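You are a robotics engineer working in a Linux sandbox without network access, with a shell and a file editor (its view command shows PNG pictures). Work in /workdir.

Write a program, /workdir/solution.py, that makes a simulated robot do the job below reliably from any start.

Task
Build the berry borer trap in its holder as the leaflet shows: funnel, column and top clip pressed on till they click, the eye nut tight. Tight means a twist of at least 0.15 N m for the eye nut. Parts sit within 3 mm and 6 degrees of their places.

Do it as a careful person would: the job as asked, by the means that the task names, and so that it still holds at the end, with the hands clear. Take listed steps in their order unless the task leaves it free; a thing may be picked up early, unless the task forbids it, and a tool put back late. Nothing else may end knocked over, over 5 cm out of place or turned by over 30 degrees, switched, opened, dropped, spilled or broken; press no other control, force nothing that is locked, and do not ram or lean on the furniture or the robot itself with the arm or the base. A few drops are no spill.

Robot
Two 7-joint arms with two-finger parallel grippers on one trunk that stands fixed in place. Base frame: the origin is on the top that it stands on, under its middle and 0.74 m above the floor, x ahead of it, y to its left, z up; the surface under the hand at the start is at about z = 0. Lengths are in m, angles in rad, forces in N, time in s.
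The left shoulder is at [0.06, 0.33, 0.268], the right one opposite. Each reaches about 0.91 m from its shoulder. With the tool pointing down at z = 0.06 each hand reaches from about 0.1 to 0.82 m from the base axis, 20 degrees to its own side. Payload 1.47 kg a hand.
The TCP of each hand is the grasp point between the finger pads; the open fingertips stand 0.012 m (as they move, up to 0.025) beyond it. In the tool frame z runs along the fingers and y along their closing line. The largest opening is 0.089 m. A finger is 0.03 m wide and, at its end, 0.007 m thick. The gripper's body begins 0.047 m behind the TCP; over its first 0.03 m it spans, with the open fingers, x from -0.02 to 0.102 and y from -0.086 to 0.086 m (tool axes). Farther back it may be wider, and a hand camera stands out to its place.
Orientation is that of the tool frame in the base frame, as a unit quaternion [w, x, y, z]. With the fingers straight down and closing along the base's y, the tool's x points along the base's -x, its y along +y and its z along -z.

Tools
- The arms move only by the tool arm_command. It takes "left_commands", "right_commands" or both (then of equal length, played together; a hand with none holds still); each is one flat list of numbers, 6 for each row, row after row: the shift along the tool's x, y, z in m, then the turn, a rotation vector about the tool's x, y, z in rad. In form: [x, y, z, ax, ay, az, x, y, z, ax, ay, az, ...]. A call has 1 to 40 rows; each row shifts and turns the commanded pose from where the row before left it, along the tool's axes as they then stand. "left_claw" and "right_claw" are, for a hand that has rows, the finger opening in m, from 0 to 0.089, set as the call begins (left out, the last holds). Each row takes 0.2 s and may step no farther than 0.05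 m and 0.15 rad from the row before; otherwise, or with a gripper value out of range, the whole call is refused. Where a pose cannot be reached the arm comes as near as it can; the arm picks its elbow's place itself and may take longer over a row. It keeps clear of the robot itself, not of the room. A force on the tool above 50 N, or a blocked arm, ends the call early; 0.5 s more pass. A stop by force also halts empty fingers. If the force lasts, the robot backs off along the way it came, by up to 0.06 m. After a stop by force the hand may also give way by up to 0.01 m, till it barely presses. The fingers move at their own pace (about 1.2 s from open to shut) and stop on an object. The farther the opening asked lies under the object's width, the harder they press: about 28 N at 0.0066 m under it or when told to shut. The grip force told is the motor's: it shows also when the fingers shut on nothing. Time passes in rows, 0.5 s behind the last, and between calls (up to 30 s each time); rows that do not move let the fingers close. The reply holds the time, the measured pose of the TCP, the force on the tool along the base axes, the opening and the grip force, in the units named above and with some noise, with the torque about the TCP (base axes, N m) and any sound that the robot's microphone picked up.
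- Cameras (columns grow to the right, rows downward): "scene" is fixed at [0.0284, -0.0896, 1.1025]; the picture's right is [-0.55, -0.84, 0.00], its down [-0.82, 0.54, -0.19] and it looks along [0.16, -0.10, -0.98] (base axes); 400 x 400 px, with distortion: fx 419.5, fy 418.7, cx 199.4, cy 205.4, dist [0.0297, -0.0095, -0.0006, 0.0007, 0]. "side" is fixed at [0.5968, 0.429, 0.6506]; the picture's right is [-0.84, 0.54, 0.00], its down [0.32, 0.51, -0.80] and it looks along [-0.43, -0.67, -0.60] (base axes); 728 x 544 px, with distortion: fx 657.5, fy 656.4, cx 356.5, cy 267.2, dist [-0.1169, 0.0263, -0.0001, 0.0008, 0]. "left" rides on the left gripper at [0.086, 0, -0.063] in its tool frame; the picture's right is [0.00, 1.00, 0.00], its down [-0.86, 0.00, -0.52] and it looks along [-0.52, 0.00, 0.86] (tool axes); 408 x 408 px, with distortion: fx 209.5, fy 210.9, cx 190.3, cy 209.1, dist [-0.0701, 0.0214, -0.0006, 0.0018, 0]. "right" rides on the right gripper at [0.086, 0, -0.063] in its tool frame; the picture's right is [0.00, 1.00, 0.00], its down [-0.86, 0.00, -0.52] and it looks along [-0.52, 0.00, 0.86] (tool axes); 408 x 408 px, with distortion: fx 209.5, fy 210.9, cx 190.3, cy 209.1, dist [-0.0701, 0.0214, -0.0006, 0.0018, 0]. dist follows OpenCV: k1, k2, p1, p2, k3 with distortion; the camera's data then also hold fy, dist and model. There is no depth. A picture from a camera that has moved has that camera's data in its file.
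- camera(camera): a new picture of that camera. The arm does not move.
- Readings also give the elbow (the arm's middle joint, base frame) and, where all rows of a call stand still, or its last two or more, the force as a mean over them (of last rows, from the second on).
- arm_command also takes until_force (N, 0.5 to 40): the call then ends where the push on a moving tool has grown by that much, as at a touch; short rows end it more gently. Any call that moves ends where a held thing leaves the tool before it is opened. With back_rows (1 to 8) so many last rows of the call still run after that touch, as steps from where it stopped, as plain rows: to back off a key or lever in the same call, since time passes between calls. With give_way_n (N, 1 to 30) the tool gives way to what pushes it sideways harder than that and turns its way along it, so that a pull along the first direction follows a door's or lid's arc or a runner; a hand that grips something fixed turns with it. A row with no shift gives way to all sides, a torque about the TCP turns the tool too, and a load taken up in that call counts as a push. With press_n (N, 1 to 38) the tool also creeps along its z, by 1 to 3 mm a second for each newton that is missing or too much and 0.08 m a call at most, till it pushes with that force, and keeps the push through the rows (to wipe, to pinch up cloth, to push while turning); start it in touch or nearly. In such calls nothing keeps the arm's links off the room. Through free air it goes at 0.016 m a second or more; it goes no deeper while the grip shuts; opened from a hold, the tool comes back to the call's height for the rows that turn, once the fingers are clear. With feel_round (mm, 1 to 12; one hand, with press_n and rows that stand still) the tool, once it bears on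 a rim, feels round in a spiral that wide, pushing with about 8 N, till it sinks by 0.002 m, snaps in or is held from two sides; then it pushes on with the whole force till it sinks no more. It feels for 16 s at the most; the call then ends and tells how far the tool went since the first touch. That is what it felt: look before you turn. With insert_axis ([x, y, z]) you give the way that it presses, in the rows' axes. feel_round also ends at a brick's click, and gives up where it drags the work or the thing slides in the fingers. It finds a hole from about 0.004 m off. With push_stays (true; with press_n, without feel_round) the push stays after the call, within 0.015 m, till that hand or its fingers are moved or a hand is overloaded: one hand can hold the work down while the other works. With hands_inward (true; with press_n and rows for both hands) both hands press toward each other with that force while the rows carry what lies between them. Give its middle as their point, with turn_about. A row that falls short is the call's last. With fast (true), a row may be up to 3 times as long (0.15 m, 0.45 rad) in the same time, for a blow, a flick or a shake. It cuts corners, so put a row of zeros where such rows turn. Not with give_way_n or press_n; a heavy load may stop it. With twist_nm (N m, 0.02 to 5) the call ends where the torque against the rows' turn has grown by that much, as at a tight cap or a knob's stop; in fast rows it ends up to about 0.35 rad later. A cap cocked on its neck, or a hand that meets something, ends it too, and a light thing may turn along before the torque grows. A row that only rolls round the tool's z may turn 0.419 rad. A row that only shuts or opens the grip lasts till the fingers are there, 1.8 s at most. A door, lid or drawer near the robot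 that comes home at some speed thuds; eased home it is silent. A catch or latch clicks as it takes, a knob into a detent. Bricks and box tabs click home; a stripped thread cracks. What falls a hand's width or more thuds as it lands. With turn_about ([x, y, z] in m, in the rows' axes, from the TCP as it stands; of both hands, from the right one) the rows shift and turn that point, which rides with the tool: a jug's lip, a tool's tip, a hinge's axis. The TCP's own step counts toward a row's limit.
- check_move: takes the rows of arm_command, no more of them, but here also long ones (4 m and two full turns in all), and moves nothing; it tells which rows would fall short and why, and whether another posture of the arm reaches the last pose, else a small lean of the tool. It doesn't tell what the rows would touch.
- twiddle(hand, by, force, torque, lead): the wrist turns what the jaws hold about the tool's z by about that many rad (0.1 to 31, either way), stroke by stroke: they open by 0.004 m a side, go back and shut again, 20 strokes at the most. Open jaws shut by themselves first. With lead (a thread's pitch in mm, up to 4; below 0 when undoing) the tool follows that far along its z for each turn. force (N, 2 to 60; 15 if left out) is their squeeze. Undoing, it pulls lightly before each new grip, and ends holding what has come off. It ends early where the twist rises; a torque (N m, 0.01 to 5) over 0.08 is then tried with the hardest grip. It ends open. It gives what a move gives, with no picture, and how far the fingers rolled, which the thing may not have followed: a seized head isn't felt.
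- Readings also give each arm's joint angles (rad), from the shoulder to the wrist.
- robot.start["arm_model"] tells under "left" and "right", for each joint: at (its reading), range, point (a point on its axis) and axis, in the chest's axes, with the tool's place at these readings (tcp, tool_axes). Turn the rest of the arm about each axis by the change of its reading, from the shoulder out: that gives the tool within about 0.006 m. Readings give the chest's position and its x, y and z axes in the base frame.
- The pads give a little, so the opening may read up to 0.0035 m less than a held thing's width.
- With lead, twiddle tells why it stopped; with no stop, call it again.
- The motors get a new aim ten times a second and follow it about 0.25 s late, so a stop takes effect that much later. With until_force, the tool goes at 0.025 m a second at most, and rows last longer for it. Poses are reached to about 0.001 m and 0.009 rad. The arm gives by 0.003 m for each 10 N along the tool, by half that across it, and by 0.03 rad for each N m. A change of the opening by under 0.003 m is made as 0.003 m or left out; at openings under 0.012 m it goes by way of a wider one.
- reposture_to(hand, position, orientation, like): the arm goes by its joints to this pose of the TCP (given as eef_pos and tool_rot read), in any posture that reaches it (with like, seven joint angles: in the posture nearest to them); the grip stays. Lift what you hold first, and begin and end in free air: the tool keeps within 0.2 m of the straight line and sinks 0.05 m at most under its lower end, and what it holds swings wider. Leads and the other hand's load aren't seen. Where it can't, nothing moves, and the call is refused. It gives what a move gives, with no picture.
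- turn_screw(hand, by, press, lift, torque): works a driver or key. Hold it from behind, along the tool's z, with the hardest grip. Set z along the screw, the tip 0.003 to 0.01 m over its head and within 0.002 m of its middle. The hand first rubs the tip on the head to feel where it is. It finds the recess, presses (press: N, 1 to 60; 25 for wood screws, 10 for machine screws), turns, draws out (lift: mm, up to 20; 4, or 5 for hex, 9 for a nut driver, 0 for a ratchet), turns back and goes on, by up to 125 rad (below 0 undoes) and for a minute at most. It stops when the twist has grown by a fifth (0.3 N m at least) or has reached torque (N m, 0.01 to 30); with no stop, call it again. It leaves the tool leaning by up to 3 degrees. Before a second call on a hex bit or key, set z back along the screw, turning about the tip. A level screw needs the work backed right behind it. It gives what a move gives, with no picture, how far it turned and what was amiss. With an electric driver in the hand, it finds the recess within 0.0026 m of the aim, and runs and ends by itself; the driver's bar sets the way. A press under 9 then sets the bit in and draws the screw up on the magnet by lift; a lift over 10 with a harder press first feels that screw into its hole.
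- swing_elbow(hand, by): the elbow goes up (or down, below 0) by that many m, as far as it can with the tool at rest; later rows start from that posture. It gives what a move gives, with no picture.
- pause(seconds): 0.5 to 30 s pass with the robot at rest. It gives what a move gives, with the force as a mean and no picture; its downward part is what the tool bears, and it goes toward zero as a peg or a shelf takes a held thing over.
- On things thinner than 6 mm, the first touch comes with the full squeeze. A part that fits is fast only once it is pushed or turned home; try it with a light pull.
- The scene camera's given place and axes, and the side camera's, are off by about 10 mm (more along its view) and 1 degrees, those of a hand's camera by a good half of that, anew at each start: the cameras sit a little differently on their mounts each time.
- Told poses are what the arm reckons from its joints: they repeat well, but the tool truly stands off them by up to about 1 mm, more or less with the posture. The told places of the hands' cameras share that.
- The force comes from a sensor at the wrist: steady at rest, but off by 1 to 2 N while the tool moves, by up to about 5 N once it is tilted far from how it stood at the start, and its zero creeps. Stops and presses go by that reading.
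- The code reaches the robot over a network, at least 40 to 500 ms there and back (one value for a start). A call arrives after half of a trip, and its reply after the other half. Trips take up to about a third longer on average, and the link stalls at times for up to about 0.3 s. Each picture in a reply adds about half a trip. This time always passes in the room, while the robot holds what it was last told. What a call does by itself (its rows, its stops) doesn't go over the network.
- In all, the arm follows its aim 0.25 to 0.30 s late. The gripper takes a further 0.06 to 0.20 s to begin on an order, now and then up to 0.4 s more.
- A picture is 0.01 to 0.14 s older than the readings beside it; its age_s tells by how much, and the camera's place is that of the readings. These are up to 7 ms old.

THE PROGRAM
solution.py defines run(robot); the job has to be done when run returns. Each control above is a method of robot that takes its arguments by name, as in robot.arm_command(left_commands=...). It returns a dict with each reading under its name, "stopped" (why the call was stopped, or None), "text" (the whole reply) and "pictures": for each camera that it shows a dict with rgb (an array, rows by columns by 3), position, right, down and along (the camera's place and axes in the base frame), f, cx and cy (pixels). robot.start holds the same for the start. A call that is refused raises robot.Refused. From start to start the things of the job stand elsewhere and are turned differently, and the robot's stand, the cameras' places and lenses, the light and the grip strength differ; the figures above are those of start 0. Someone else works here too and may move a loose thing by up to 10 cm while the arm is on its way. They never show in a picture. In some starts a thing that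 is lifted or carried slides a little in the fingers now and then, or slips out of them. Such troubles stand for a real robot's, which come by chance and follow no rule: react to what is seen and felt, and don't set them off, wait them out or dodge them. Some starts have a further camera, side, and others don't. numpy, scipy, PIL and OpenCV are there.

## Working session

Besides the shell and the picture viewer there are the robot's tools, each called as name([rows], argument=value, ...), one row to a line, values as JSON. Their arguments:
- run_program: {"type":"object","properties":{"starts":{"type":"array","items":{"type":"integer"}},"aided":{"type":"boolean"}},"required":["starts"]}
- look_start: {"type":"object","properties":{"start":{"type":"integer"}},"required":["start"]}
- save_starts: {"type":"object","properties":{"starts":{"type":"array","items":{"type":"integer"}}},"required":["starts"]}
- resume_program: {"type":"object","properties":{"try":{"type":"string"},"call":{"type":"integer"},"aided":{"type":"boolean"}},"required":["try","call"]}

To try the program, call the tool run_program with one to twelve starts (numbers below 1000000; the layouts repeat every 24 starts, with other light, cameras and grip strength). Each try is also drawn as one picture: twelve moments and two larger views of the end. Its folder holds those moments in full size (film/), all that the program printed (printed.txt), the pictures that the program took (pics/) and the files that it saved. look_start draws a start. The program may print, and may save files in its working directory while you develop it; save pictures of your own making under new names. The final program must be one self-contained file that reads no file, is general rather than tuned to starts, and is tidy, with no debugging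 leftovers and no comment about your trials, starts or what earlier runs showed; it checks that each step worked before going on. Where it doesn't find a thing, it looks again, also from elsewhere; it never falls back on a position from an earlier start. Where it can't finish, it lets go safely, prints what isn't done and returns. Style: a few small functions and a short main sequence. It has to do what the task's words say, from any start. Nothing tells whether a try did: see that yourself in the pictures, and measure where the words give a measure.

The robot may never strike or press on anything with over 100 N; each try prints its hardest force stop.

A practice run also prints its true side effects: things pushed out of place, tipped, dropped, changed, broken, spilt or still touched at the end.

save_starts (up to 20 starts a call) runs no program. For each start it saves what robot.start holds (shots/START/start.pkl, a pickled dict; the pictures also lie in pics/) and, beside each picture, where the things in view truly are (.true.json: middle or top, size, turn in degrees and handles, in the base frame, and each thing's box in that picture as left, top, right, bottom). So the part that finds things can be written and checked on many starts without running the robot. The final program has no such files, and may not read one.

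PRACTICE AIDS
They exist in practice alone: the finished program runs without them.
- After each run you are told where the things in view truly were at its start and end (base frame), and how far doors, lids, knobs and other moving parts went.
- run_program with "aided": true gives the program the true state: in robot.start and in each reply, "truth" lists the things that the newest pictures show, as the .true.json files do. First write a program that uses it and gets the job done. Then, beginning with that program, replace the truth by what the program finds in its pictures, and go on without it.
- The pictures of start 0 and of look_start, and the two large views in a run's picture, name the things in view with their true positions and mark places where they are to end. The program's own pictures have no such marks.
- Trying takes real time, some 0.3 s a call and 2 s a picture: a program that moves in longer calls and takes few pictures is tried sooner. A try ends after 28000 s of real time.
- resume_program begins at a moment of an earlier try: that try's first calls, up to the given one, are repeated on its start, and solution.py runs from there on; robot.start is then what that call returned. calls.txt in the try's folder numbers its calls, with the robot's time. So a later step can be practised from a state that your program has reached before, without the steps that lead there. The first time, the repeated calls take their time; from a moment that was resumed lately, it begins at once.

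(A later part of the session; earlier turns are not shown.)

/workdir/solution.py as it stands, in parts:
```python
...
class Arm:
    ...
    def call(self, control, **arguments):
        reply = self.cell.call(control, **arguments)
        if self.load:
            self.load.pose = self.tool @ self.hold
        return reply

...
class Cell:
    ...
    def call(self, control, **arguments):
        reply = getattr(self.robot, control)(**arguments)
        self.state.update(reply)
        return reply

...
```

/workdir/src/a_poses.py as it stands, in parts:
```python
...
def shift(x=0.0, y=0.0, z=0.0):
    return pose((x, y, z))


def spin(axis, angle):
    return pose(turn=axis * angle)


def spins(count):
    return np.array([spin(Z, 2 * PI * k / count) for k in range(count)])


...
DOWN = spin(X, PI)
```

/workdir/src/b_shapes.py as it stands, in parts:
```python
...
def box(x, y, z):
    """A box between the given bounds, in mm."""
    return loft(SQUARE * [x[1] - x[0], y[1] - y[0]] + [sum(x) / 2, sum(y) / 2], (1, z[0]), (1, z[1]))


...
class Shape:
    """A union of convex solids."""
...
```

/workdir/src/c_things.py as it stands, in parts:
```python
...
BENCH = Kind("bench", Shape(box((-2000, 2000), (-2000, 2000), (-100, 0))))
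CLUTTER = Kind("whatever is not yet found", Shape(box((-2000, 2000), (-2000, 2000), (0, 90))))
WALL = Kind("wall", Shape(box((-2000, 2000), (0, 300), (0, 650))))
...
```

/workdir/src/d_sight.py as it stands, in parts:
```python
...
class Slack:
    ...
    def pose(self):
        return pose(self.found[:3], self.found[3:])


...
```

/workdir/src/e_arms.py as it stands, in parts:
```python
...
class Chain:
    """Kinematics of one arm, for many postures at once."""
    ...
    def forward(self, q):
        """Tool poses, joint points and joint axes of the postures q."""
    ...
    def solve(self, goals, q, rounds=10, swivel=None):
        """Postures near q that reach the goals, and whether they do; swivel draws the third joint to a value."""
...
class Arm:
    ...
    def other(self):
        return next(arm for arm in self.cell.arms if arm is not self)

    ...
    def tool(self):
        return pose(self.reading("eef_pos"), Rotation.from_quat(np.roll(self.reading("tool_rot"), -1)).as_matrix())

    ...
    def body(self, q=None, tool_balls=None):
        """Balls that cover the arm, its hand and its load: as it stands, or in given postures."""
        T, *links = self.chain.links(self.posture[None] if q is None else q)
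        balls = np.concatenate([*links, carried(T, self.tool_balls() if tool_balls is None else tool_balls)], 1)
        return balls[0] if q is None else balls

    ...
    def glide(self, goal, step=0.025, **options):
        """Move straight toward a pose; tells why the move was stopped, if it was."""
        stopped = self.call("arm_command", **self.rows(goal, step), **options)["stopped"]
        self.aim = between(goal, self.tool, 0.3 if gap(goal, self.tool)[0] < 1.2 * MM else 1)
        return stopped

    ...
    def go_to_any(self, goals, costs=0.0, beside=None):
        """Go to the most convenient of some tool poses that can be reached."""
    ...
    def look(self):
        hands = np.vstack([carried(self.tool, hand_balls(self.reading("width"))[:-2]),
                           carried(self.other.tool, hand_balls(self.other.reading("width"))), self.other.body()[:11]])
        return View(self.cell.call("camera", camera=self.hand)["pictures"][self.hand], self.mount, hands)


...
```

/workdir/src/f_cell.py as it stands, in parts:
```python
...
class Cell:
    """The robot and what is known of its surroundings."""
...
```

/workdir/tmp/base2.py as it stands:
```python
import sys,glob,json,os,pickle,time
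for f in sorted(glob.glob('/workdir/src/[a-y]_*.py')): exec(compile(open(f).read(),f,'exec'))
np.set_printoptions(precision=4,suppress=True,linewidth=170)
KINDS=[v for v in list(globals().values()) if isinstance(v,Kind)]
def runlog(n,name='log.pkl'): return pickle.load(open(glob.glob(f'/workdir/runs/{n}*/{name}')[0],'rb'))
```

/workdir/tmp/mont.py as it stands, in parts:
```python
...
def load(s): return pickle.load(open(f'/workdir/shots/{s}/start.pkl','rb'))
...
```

View /workdir/start0/pics/000_side.png

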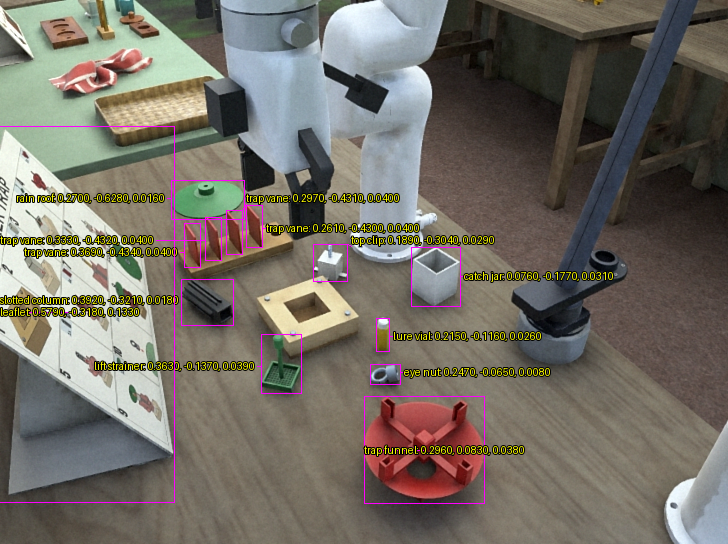

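View /workdir/start0/pics/000_scene.png

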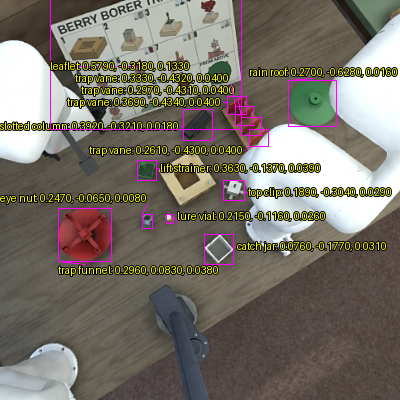

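```bash
cd /workdir; cat runs/016_start1/printed.txt | tail -12; ls shots/1 shots/1/pics; python3 -c "
import pickle,json
s=pickle.load(open('shots/1/start.pkl','rb'))
for k,v in s.items():
    if k=='pictures': print(k,{c:list(p) for c,p in v.items()})
    else: print(k,str(v)[:300])
print(json.dumps(json.load(open('shots/1/pics/000_scene.true.json')))[:1500])
"; cat dev/exlib.py | head -90
```

```text
Traceback (most recent call last):
  File "solution.py", line 668, in run
    arm.go_to_any((shift(0.32,0.62*arm.chain.points[0,1],0.4)@spin(Z,0.3)@roll@DOWN)[None],beside=arm.other.body()) if k else arm.go_to_any((shift(0.32,0.62*arm.chain.points[0,1],0.4)@spin(Z,0.3)@roll@DOWN)[None],beside=np.zeros((0,4)))
                                                                                                                              ~~~~~~~~~~~~~^^^^^^^^^^^^^^^^^^^^^^^^^^^^^^^^^^^^^^^^^^^^^^^^^^^^^^^^^^^^^^^^^^^^^^^^^^^^^^^^^^^^^^^^^^^^^^^^^
  File "solution.py", line 619, in go_to_any
    raise Trouble(f"the {self.hand} arm reaches none of the places it should go to")
<run_path>.Trouble: the left arm reaches none of the places it should go to
shots/1:
pics
start.pkl

shots/1/pics:
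000_left.json
000_left.png
000_left.true.json
000_right.json
000_right.png
000_right.true.json
000_scene.json
000_scene.png
000_scene.true.json
000_side.json
000_side.png
000_side.true.json
stopped None
text clock: 0.0
left_eef_pos: [0.4624, 0.0235, 0.3454]
left_tool_rot: [0.0, 0.0, 1.0, 0.001]
left_force: [0.0, 0.0, 0.0]
left_wrist_torque: [0.0, 0.0, 0.0]
left_width: 0.0888
left_finger_force: 0.1
left_joint angles: [0.473, 0.099, 0.192, 1.588, -0.019, 1.457, -2.475]
left_elbow: [0.1269, 0.285, 0.5541]

clock 0.0
left_eef_pos [0.4624, 0.0235, 0.3454]
left_tool_rot [0.0, 0.0, 1.0, 0.001]
left_force [0.0, 0.0, 0.0]
left_wrist_torque [0.0, 0.0, 0.0]
left_width 0.0888
left_finger_force 0.1
left_joint angles [0.473, 0.099, 0.192, 1.588, -0.019, 1.457, -2.475]
left_elbow [0.1269, 0.285, 0.5541]
right_eef_pos [0.4389, -0.4208, 0.2666]
right_tool_rot [0.0, 0.0, 1.0, 0.0]
right_force [0.0, 0.0, 0.0]
right_wrist_torque [0.0, 0.0, 0.0]
right_width 0.0888
right_finger_force 0.0
right_joint angles [-1.103, -0.415, 0.75, 2.218, 0.295, 1.248, 2.649]
right_elbow [0.0551, -0.24, 0.5522]
chest position [0.0, 0.0, 0.268]
chest axes [[1.0, -0.0003, 0.0], [0.0003, 1.0, 0.0], [0.0, 0.0, 1.0]]
pictures {'scene': ['position', 'right', 'down', 'along', 'f', 'cx', 'cy', 'fy', 'dist', 'model', 'age_s', 'rgb'], 'right': ['position', 'right', 'down', 'along', 'f', 'cx', 'cy', 'fy', 'dist', 'model', 'age_s', 'rgb'], 'left': ['position', 'right', 'down', 'along', 'f', 'cx', 'cy', 'fy', 'dist', 'model', 'age_s', 'rgb'], 'side': ['position', 'right', 'down', 'along', 'f', 'cx', 'cy', 'fy', 'dist', 'model', 'age_s', 'rgb']}
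arm_model {'left': {'at': [0.47229, 0.09948, 0.19146, 1.58773, -0.01955, 1.45718, -2.47558], 'range': [[-3.05433, 3.05433], [-2.02458, 2.05949], [-3.05433, 3.05433], [-0.05236, 3.15905], [-3.05433, 3.05433], [-1.65806, 3.10669], [-3.05433, 3.05433]], 'point': [[0.06, 0.33, 0.0], [0.06, 0.33, 0.0], [0.0859, 0.
{"time_s": 0.0, "things": [{"name": "catch jar", "centre": [0.177, 0.011, 0.031], "size": [0.05, 0.05, 0.062], "yaw": -22.0, "tilt": 0, "foot_top_z": [0.0, 0.062], "box": [168, 223, 202, 261]}, {"name": "lift strainer", "centre": [0.057, 0.216, 0.039], "size": [0.042, 0.042, 0.078], "yaw": 144.0, "tilt": 0, "foot_top_z": [0.0, 0.078], "box": [64, 247, 91, 274]}, {"name": "trap vane", "centre": [0.307, -0.252, 0.04], "size": [0.049, 0.003, 0.072], "yaw": -87.0, "tilt": 0, "foot_top_z": [0.004, 0.076], "box": [308, 223, 337, 239]}, {"name": "trap vane", "centre": [0.343, -0.25, 0.04], "size": [0.049, 0.003, 0.072], "yaw": -87.0, "tilt": 0, "foot_top_z": [0.004, 0.076], "box": [313, 208, 342, 224]}, {"name": "trap vane", "centre": [0.379, -0.249, 0.04], "size": [0.049, 0.003, 0.072], "yaw": -87.0, "tilt": 0, "foot_top_z": [0.004, 0.076], "box": [317, 192, 347, 210]}, {"name": "trap vane", "centre": [0.415, -0.247, 0.04], "size": [0.049, 0.003, 0.072], "yaw": -87.0, "tilt": 0, "foot_top_z": [0.004, 0.076], "box": [322, 177, 350, 195]}, {"name": "lure vial", "centre": [0.241, -0.018, 0.026], "size": [0.016, 0.016, 0.052], "yaw": 30.0, "tilt": 0, "foot_top_z": [0.0, 0.052], "box": [205, 215, 213, 228]}, {"name": "rain roof", "centre": [0.307, -0.48, 0.016], "size": [0.136, 0.136, 0.031], "yaw": 66.0, "tilt": 0, "foot_top_z": [0.0, 0.031], "box": [388, 254, 405, 296]}, {"name": "trap funnel", "centre": [0.387, 0.308, 0.038], "size": [0.134, 0.134, 0.076], "yaw": -46.0, "tilt":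 0, "f
import pickle, time
np.set_printoptions(precision=4,suppress=True,linewidth=170)
CAM=pose((0.086,0,-0.063),Rotation.from_matrix(np.array([[0,1,0],[-0.856,0,-0.517],[-0.517,0,0.856]]).T).as_matrix())
def prism(T,half,rr=0): return (T,np.array(half,float),rr)
def sdf(C,obs):
    out=C[...,2].copy()
    for T,h,r in obs:
        q=np.abs((C-T[:3,3])@T[:3,:3])-h
        a=q[...,:2]+r
        dxy=np.linalg.norm(np.maximum(a,0),axis=-1)+np.minimum(a.max(-1),0)-r
        out=np.minimum(out,np.hypot(np.maximum(dxy,0),np.maximum(q[...,2],0))+np.minimum(np.maximum(dxy,q[...,2]),0))
    return out
def truth_obs(truth):
    obs=[prism(shift(0,0,0.05),(0.055,0.055,0.05),0.055),prism(shift(-0.035,0,0.1),(0.09,0.035,0.02)),prism(shift(-0.02,0,0.1)@spin(Y,-0.38)@shift(z=0.5),(0.03,0.03,0.5))]
    for s in (-1,1): obs.append(prism(shift(0.06,s*0.33,0.16),(0.065,0.065,0.16),0.065))
    for t in truth:
        T=pose(t['centre'],Z*np.radians(t['yaw'])); s=np.array(t['size'])/2
        if t['name']=='leaflet':
            obs.append(prism(T@shift(0,-0.025,0)@spin(X,np.radians(63))@shift(0,0,-0.05),(0.21,0.15,0.05)))
            obs.append(prism(T@shift(0,0.25,0),(1,0.05,0.5)))
        elif t['tilt']: obs.append(prism(T,(s.max(),s.max(),t['centre'][2]+0.008),s.max()))
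        else: obs.append(prism(T,s,s[0] if s[0]>0.06 else 0))
    return obs
class Ex:
    def __init__(s,robot):
        s.r=robot; s.last=dict(robot.start); s.log=[]
        st=robot.start
        if 'arm_model' not in st: st=pickle.load(open('/workdir/shots/0/start.pkl','rb'))
        s.K={h:Chain(st,h) for h in HANDS}; s.obs=[]; s.cmd={h:s.T(h) for h in HANDS}; s.held={h:np.zeros((0,4)) for h in HANDS}
    def call(s,name,**kw):
        r=getattr(s.r,name)(**kw); s.last={**s.last,**r}; return r
    def q(s,h): return np.array(s.last[h+'_joint angles'])
    def T(s,h):
        w,x,y,z=s.last[h+'_tool_rot']; return pose(s.last[h+'_eef_pos'],Rotation.from_quat([x,y,z,w]).as_matrix())
    def clear(s,h,q):
        C,r=s.K[h].balls(q,np.vstack([hand_balls(s.last[h+'_width']),s.held[h]]))
        d=(sdf(C[:,1:],s.obs)-r[1:]); d[:,:2]+=0.06
        o='left' if h=='right' else 'right'
        Co,ro=s.K[o].balls(s.q(o)[None],hand_balls(0.089)[-12:])
        d2=(np.linalg.norm(C[:,:,None]-Co[0],axis=-1)-r[:,None]-ro).min((1,2))
        return np.minimum(d.min(1),d2)
    def free(s,h,a,b,m=0.008):
        n=int(np.abs(a-b).max()/0.03)+3
        c=s.clear(h,np.linspace(a,b,n)); return c.min()>min(m,c[0]-0.002,c[-1]-0.002)
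    def rep(s,h,q):
        T=s.K[h].forward(q[None])[0][0]; x,y,z,w=Rotation.from_matrix(T[:3,:3]).as_quat()
        r=s.call('reposture_to',hand=h,position=T[:3,3].tolist(),orientation=[float(v) for v in (w,x,y,z)],like=q.tolist()); s.cmd[h]=T
        if r['stopped'] or np.abs(s.q(h)-q).max()>0.2: print('REP',r['stopped'],q,s.q(h))
    def up(s,h,q,z):
        T=s.K[h].forward(q[None])[0][0]; T[2,3]=max(z,T[2,3]); return s.K[h].solve(T[None],q[None])[0][0]
    def goto(s,h,goals,m=0.008,flips=(0,)):
        i,q=s.K[h].postures(np.array(goals),(0,-0.5,0.5,-1,1),flips)
        if not len(q): return None
        c=s.clear(h,q); cost=np.abs(q[:,2])+i*10
        for k in np.argsort(cost):
            if c[k]<m: continue
            a=s.q(h)
            for path in ([q[k]],*[[s.up(h,a,z),s.up(h,q[k],z),q[k]] for z in (0.2,0.3,0.4)]):
                if all(s.free(h,u,v) for u,v in zip([a]+path,path)):
                    try:
                        for w in path:
                            if np.abs(w-s.q(h)).max()>0.02: s.rep(h,w)
                        return i[k]
                    except s.r.Refused as e: print('refused',e); break
        return None
    def rows(s,h,T,step=0.03,turn=0.12):
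        A=s.cmd[h]; d,a=gap(A,T); n=max(1,int(np.ceil(max(d/step,a/turn))))
        P=[between(A,T,i/n) for i in range(n+1)]
        return [float(v) for u,w in zip(P,P[1:]) for D in [inv(u)@w] for v in (*D[:3,3],*turn_of(D))]
    def line(s,h,T,step=0.03,claw=None,**kw):
        if claw is not None: kw[h+'_claw']=claw
        r=s.call('arm_command',**{h+'_commands':s.rows(h,T,step)},**kw); s.cmd[h]=s.T(h) if r['stopped'] else T
        return r
    def grip(s,h,w): return s.call('arm_command',**{h+'_commands':[0]*6,h+'_claw':w})
    def snap(s,h,tag=''):
        r=s.call('camera',camera=h); s.log.append(dict(tag=tag,cam=h,pic=r['pictures'][h],state={k:v for k,v in s.last.items() if k not in('pictures','text','arm_model')}))
    def save(s): pickle.dump(s.log,open('log.pkl','wb'))
    def show(s,h,tag=''):
        l=s.last; print(tag,l['clock'],'p',np.array(l[h+'_eef_pos']),'F',l[h+'_force'],'M',l[h+'_wrist_torque'],'w',l[h+'_width'],l[h+'_finger_force'],[x[:200].replace('the force on the tool changed by as much as was asked','FORCE')[:(45 if x.startswith('stopped in') else 200)] for x in l['text'].split('\n') if not x.startswith(('left','right','chest','clock'))])
def view(target,az,el,dist,off=0.0,roll=0.0):
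    a=-np.array([np.cos(az)*np.cos(el),np.sin(az)*np.cos(el),np.sin(el)]); r=np.array([np.sin(az),-np.cos(az),0]); d=np.cross(a,r)
    return pose(np.array(target)-a*dist,np.stack([r,d,a],1))@spin(Z,roll)@spin(X,-off)@inv(CAM)
```

```bash
cd /workdir; python3 - <<'E'
import re
s=open('src/c_things.py').read()
s=s.replace('Shape(box((-2000, 2000), (-2000, 2000), (0, 90))))','Shape(box((250, 2000), (-2000, 2000), (0, 280))))')
open('src/c_things.py','w').write(s)
E
cat > dev/mock.py <<'E'
# kinematic stand-in for the robot (offline only)
class Refused(Exception): pass
class Mock:
    Refused=Refused
    def __init__(s,n):
        s.start=pickle.load(open(f'/workdir/shots/{n}/start.pkl','rb')); s.n=n
        s.ch={h:Chain(s.start,h) for h in('left','right')}; s.q={h:np.array(s.start[h+'_joint angles']) for h in s.ch}
        s.w={h:0.0888 for h in s.ch}; s.cmd={h:s.T(h) for h in s.ch}; s.calls=0; s.clock=0
    def T(s,h): return s.ch[h].forward(s.q[h][None])[0][0]
    def reply(s,stopped=None,text=''):
        r=dict(stopped=stopped,text=text,clock=s.clock,pictures={}); s.calls+=1
        for h in s.ch:
            T=s.T(h); r.update({h+'_eef_pos':T[:3,3].tolist(),h+'_tool_rot':np.roll(Rotation.from_matrix(T[:3,:3]).as_quat(),1).tolist(),h+'_width':s.w[h],h+'_joint angles':s.q[h].tolist(),h+'_force':[0,0,0],h+'_wrist_torque':[0,0,0],h+'_finger_force':0})
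        return r
    def arm_command(s,**k):
        for h in s.ch:
            if h+'_claw' in k: s.w[h]=k[h+'_claw']
            for row in np.reshape(k.get(h+'_commands',[]),(-1,6)):
                s.cmd[h]=s.cmd[h]@pose(row[:3],row[3:]); s.q[h]=np.clip(s.ch[h].solve(s.cmd[h][None],s.q[h][None])[0][0],s.ch[h].low,s.ch[h].high); s.clock+=0.2
        s.clock+=0.8
        return s.reply()
    def reposture_to(s,hand,position,orientation,like):
        s.clock+=1+np.abs(s.q[hand]-like).max()/0.8
        s.q[hand]=np.array(like); s.cmd[hand]=s.T(hand); return s.reply()
    def camera(s,camera):
        return dict(pictures={camera:dict(s.start['pictures'][camera])},stopped=None,text='',truth=[])
E
cat > dev/collect1.py <<'E'

import pickle
def run(robot):
    cell=Cell(robot); L=[]
    try:
        for arm in cell.arms: arm.glide(shift(z=0.4-arm.tool[2,3])@arm.aim)
        for k,roll in enumerate(spins(4)):
            for arm in cell.arms:
                arm.go_to_any((shift(0.32,0.62*arm.chain.points[0,1],0.4)@spin(Z,0.3)@roll@DOWN)[None],beside=arm.other.body())
            for arm in cell.arms:
                v=arm.look(); L.append(dict(cam=arm.hand,pic=v.picture,hands=v.hands,truth=cell.state['truth']))
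    except Trouble as t: print('TROUBLE',t)
    pickle.dump(L,open('log.pkl','wb'))
E
cat > tmp/t1.py <<'E'
exec(open('/workdir/tmp/base2.py').read()); exec(open('/workdir/dev/mock.py').read()); exec(open('/workdir/dev/collect1.py').read())
os.chdir('/tmp')
for n in [0,1,2,3,52]+list(range(5,24)):
    m=Mock(n); t=time.time(); run(m); print(n,m.calls,round(m.clock),round(time.time()-t,1),[np.round(m.start[h+'_eef_pos'],2) for h in('left','right')])
E
python3 tmp/t1.py
```

```text
0 10 36 0.3 [array([ 0.39, -0.04,  0.34]), array([ 0.19, -0.71,  0.31])]
1 10 37 0.5 [array([0.46, 0.02, 0.35]), array([ 0.44, -0.42,  0.27])]
2 10 37 0.4 [array([ 0.46, -0.04,  0.23]), array([ 0.39, -0.51,  0.29])]
3 10 37 0.4 [array([ 0.46, -0.01,  0.25]), array([ 0.37, -0.5 ,  0.31])]
52 10 38 0.3 [array([ 0.39, -0.06,  0.34]), array([ 0.67, -0.33,  0.22])]
5 10 36 0.3 [array([ 0.39, -0.06,  0.34]), array([ 0.36, -0.41,  0.33])]
6 10 37 0.4 [array([ 0.45, -0.09,  0.25]), array([ 0.44, -0.47,  0.29])]
7 10 38 0.3 [array([0.46, 0.08, 0.26]), array([ 0.5 , -0.35,  0.27])]
8 10 37 0.3 [array([ 0.39, -0.03,  0.29]), array([ 0.39, -0.43,  0.32])]
9 10 37 0.3 [array([ 0.46, -0.01,  0.35]), array([ 0.41, -0.49,  0.26])]
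10 10 37 0.3 [array([ 0.53, -0.01,  0.28]), array([ 0.37, -0.52,  0.31])]
11 10 36 0.3 [array([0.46, 0.01, 0.35]), array([ 0.42, -0.48,  0.3 ])]
12 10 38 0.4 [array([ 0.39, -0.07,  0.34]), array([ 0.67, -0.33,  0.22])]
13 10 37 0.4 [array([0.46, 0.04, 0.23]), array([ 0.39, -0.31,  0.3 ])]
14 10 37 0.4 [array([ 0.46, -0.07,  0.23]), array([ 0.39, -0.51,  0.32])]
15 10 36 0.4 [array([ 0.39, -0.05,  0.33]), array([ 0.43, -0.47,  0.33])]
16 10 36 0.4 [array([ 0.46, -0.02,  0.34]), array([ 0.37, -0.42,  0.31])]
17 10 36 0.3 [array([ 0.46, -0.02,  0.34]), array([ 0.44, -0.48,  0.32])]
18 10 37 0.3 [array([ 0.46, -0.06,  0.23]), array([ 0.36, -0.34,  0.33])]
19 10 36 0.3 [array([ 0.39, -0.03,  0.32]), array([ 0.39, -0.42,  0.34])]
20 10 36 0.3 [array([ 0.46, -0.01,  0.33]), array([ 0.19, -0.71,  0.31])]
21 10 38 0.3 [array([0.46, 0.08, 0.26]), array([ 0.38, -0.27,  0.3 ])]
22 10 37 0.3 [array([ 0.46, -0.05,  0.23]), array([ 0.36, -0.53,  0.34])]
23 10 37 0.3 [array([ 0.46, -0.03,  0.23]), array([ 0.38, -0.38,  0.3 ])]
```

```bash
cd /workdir; python3 -c "
import json,glob
T={}
for f in glob.glob('shots/1/pics/*.true.json'):
    for t in json.load(open(f))['things']: T[t['name']]=t
for t in T.values(): t.pop('box'); print(t)
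"; ls runs/016_start1; cat runs/016_start1/calls.txt; cat dev/st12.py | head -30
```

```text
calls.txt
film
film.png
pics
printed.txt
solution.py
1 1.2 s arm_command
2 3.1 s arm_command
def main1(b):
    for h in HANDS: print(b.goto(h,[PARK[h]@spin(Z,a) for a in (0,1,-1)]))
    h='left'; HL=at(280.0,-215.2,-2.2)
    G=shift(z=0.062)@DOWN@spin(Y,0.5)
    i,T=pick(b,h,four(PP['jar'],G),0.075,0.044,lift=0.12)
    b.line(h,shift(0.12,0.03,0.03)@b.cmd[h])
    T=hover(b,h,four(HL@shift(z=0.008),G),0.12)
    b.line(h,up(T,0.034)); settle(b,h,up(T,0.034)); b.snap(h,'hover')
    down(b,h,0.04)
    b.call('arm_command',left_commands=[0]*60,press_n=8,feel_round=3,insert_axis=(b.T(h)[:3,:3].T@-Z).tolist()); b.show(h,'feel'); b.cmd[h]=b.T(h)
    b.call('pause',seconds=0.5); b.show(h,'pause')
    b.call('arm_command',left_commands=[0]*12); b.show(h,'zero')
    release(b,h,0.075)
    G=shift(z=0.085)@DOWN
    i,T=pick(b,h,four(PP['strainer'],G),0.04,0.008,lift=0.12)
    T=hover(b,h,four(HL@shift(z=0.012),G),0.12)
    b.line(h,up(T,0.066)); settle(b,h,up(T,0.066)); b.snap(h,'hover')
    down(b,h,0.072)
    release(b,h,0.03)
    G=shift(z=0.0765)@DOWN
    i,T=pick(b,h,four(PP['funnel'],G),0.04,0.008,lift=0.12)
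    T=hover(b,h,four(HL@shift(z=0.060),G),0.1)
    b.line(h,up(T,0.035)); settle(b,h,up(T,0.035)); b.snap(h,'hover')
    for k in range(3):
        down(b,h,0.04 if k==0 else 0.012,f=(4,10,15)[k],step=0.003); print('foot z',(b.T(h)@inv(G))[2,3]); b.snap(h,'press')
    b.call('arm_command',left_commands=[0]*60,press_n=30); b.show(h,'press30'); b.cmd[h]=b.T(h); print('foot z',(b.T(h)@inv(G))[2,3]); b.snap(h,'press')
    release(b,h,0.04)
def main2(b):
    b.obs=[o for o in b.obs if not (abs(o[0][1,3]-0.083)<0.005 or abs(o[0][1,3]+0.137)<0.003 or abs(o[0][1,3]+0.177)<0.003)]
    b.obs.append(prism(shift(0.28,-0.215,0.068),(0.068,0.068,0.068),0.068))Traceback (most recent call last):
  File "<string>", line 6, in <module>
    for t in T.values(): t.pop('box'); print(t)
                         ~~~~~^^^^^^^
KeyError: 'box'
```

```bash
cd /workdir; python3 -c "
import json,glob
T={}
for f in glob.glob('shots/1/pics/*.true.json'):
    for t in json.load(open(f))['things']: T[t['name']]=t
for t in T.values(): t.pop('box',0); print(t)
"; cat tmp/sheet.py; ls runs/015_start0 runs/015_start0/pics | head -20
```

```text
{'name': 'catch jar', 'centre': [0.177, 0.011, 0.031], 'size': [0.05, 0.05, 0.062], 'yaw': -22.0, 'tilt': 0, 'foot_top_z': [0.0, 0.062]}
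{'name': 'lift strainer', 'centre': [0.057, 0.216, 0.039], 'size': [0.042, 0.042, 0.078], 'yaw': 144.0, 'tilt': 0, 'foot_top_z': [0.0, 0.078]}
{'name': 'trap vane', 'centre': [0.415, -0.247, 0.04], 'size': [0.049, 0.003, 0.072], 'yaw': -87.0, 'tilt': 0, 'foot_top_z': [0.004, 0.076]}
{'name': 'lure vial', 'centre': [0.241, -0.018, 0.026], 'size': [0.016, 0.016, 0.052], 'yaw': 30.0, 'tilt': 0, 'foot_top_z': [0.0, 0.052]}
{'name': 'rain roof', 'centre': [0.307, -0.48, 0.016], 'size': [0.136, 0.136, 0.031], 'yaw': 66.0, 'tilt': 0, 'foot_top_z': [0.0, 0.031]}
{'name': 'trap funnel', 'centre': [0.387, 0.308, 0.038], 'size': [0.134, 0.134, 0.076], 'yaw': -46.0, 'tilt': 0, 'foot_top_z': [0.0, 0.076]}
{'name': 'slotted column', 'centre': [0.444, -0.117, 0.018], 'size': [0.036, 0.036, 0.085], 'yaw': 145.0, 'tilt': 90, 'foot_top_z': [0.0, 0.036]}
{'name': 'top clip', 'centre': [0.262, -0.15, 0.029], 'size': [0.056, 0.056, 0.057], 'yaw': -2.0, 'tilt': 0, 'foot_top_z': [0.0, 0.057]}
{'name': 'eye nut', 'centre': [0.391, 0.028, 0.008], 'size': [0.03, 0.022, 0.038], 'yaw': 109.0, 'tilt': 110, 'foot_top_z': [-0.009, 0.025]}
{'name': 'leaflet', 'centre': [0.636, -0.017, 0.133], 'size': [0.42, 0.193, 0.265], 'yaw': -79.0, 'tilt': 0, 'foot_top_z': [0.0, 0.265]}
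import sys,pickle,cv2,numpy as np,glob
def sheet(run,tag,out,scale=1.5,cols=3,crop=None,rot=True):
    L=pickle.load(open(glob.glob(f'/workdir/runs/{run}*/log.pkl')[0],'rb'))
    ims=[]
    for i,e in enumerate(L):
        if e['tag'] not in tag.split(','): continue
        im=e['pic']['rgb'][:,:,::-1]
        if crop: im=im[crop[1]:crop[3],crop[0]:crop[2]]
        if rot and e['cam'] in('left','right'): im=im[::-1,::-1]
        im=cv2.resize(im,None,fx=scale,fy=scale,interpolation=cv2.INTER_CUBIC)
        cv2.putText(im,f"{i} {e['tag']}",(5,20),0,0.6,(0,255,255),2); ims.append(im)
    H=max(i.shape[0] for i in ims); W=max(i.shape[1] for i in ims)
    ims=[cv2.copyMakeBorder(i,0,H-i.shape[0],0,W-i.shape[1],0) for i in ims]
    while len(ims)%cols: ims.append(np.zeros_like(ims[0]))
    cv2.imwrite(out,np.vstack([np.hstack(ims[i:i+cols]) for i in range(0,len(ims),cols)]))
if __name__=='__main__':
    a=sys.argv; sheet(a[1],a[2],a[3],float(a[4]) if len(a)>4 else 1.5,int(a[5]) if len(a)>5 else 3,eval(a[6]) if len(a)>6 else None)
runs/015_start0:
calls.txt
film
film.png
log.pkl
pics
printed.txt
solution.py

runs/015_start0/pics:
000_left.json
000_left.png
000_right.json
000_right.png
000_scene.json
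000_scene.png
000_side.json
000_side.png
```

```bash
cd /workdir; python3 - <<'E'
s=open('dev/collect1.py').read()
s=s.replace("    except Trouble","        L.append(dict(cam='scene',pic=cell.call('camera',camera='scene')['pictures']['scene'],hands=np.vstack([a.body() for a in cell.arms]),truth=cell.state['truth']))\n    except Trouble")
open('dev/collect1.py','w').write(s)
E
cat src/[a-f]_*.py dev/collect1.py > solution.py
```

```text
(no output)
```

run_program(starts=[1], aided=true)

```text
start 1: the program ran to its end; ended at 35 s after 19 calls; force stops 0; side effects: none; picture: runs/017_start1/film.png
truly, at the start (base frame, m): catch jar middle [0.177, 0.011, 0.031], turned -22.0 degrees; lift strainer middle [0.057, 0.216, 0.039], turned 144.0 degrees; trap vane middle [0.307, -0.252, 0.04], turned -87.0 degrees; trap vane middle [0.343, -0.25, 0.04], turned -87.0 degrees; trap vane middle [0.379, -0.249, 0.04], turned -87.0 degrees; trap vane middle [0.415, -0.247, 0.04], turned -87.0 degrees; lure vial middle [0.241, -0.018, 0.026], turned 30.0 degrees; rain roof middle [0.307, -0.48, 0.016], turned 66.0 degrees; trap funnel middle [0.387, 0.308, 0.038], turned -46.0 degrees; slotted column middle [0.444, -0.117, 0.018], turned 145.0 degrees; top clip middle [0.262, -0.15, 0.029], turned -2.0 degrees; eye nut middle [0.391, 0.028, 0.008], turned 109.0 degrees; leaflet middle [0.636, -0.017, 0.133], turned -79.0 degrees
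truly, at the end (base frame, m): catch jar middle [0.177, 0.011, 0.031], turned -22.0 degrees; lift strainer middle [0.057, 0.216, 0.039], turned 144.0 degrees; trap vane middle [0.307, -0.252, 0.04], turned -87.0 degrees; trap vane middle [0.343, -0.25, 0.04], turned -87.0 degrees; trap vane middle [0.379, -0.249, 0.04], turned -87.0 degrees; trap vane middle [0.415, -0.247, 0.04], turned -87.0 degrees; lure vial middle [0.241, -0.018, 0.026], turned 30.0 degrees; rain roof middle [0.307, -0.48, 0.016], turned 66.0 degrees; trap funnel middle [0.387, 0.308, 0.038], turned -46.0 degrees; slotted column middle [0.444, -0.117, 0.018], turned 145.0 degrees; top clip middle [0.262, -0.15, 0.029], turned -2.0 degrees; eye nut middle [0.391, 0.028, 0.008], turned 109.0 degrees
```

```bash
cd /workdir; cat runs/017*/calls.txt
```

```text
1 1.2 s arm_command
2 3.1 s arm_command
3 7.6 s reposture_to
4 11.3 s reposture_to
5 11.4 s camera
6 11.6 s camera
7 14.3 s reposture_to
8 17.0 s reposture_to
9 17.1 s camera
10 17.5 s camera
11 23.7 s reposture_to
12 25.8 s reposture_to
13 25.9 s camera
14 26.1 s camera
15 28.8 s reposture_to
16 34.5 s reposture_to
17 34.6 s camera
18 34.8 s camera
19 34.9 s camera
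```

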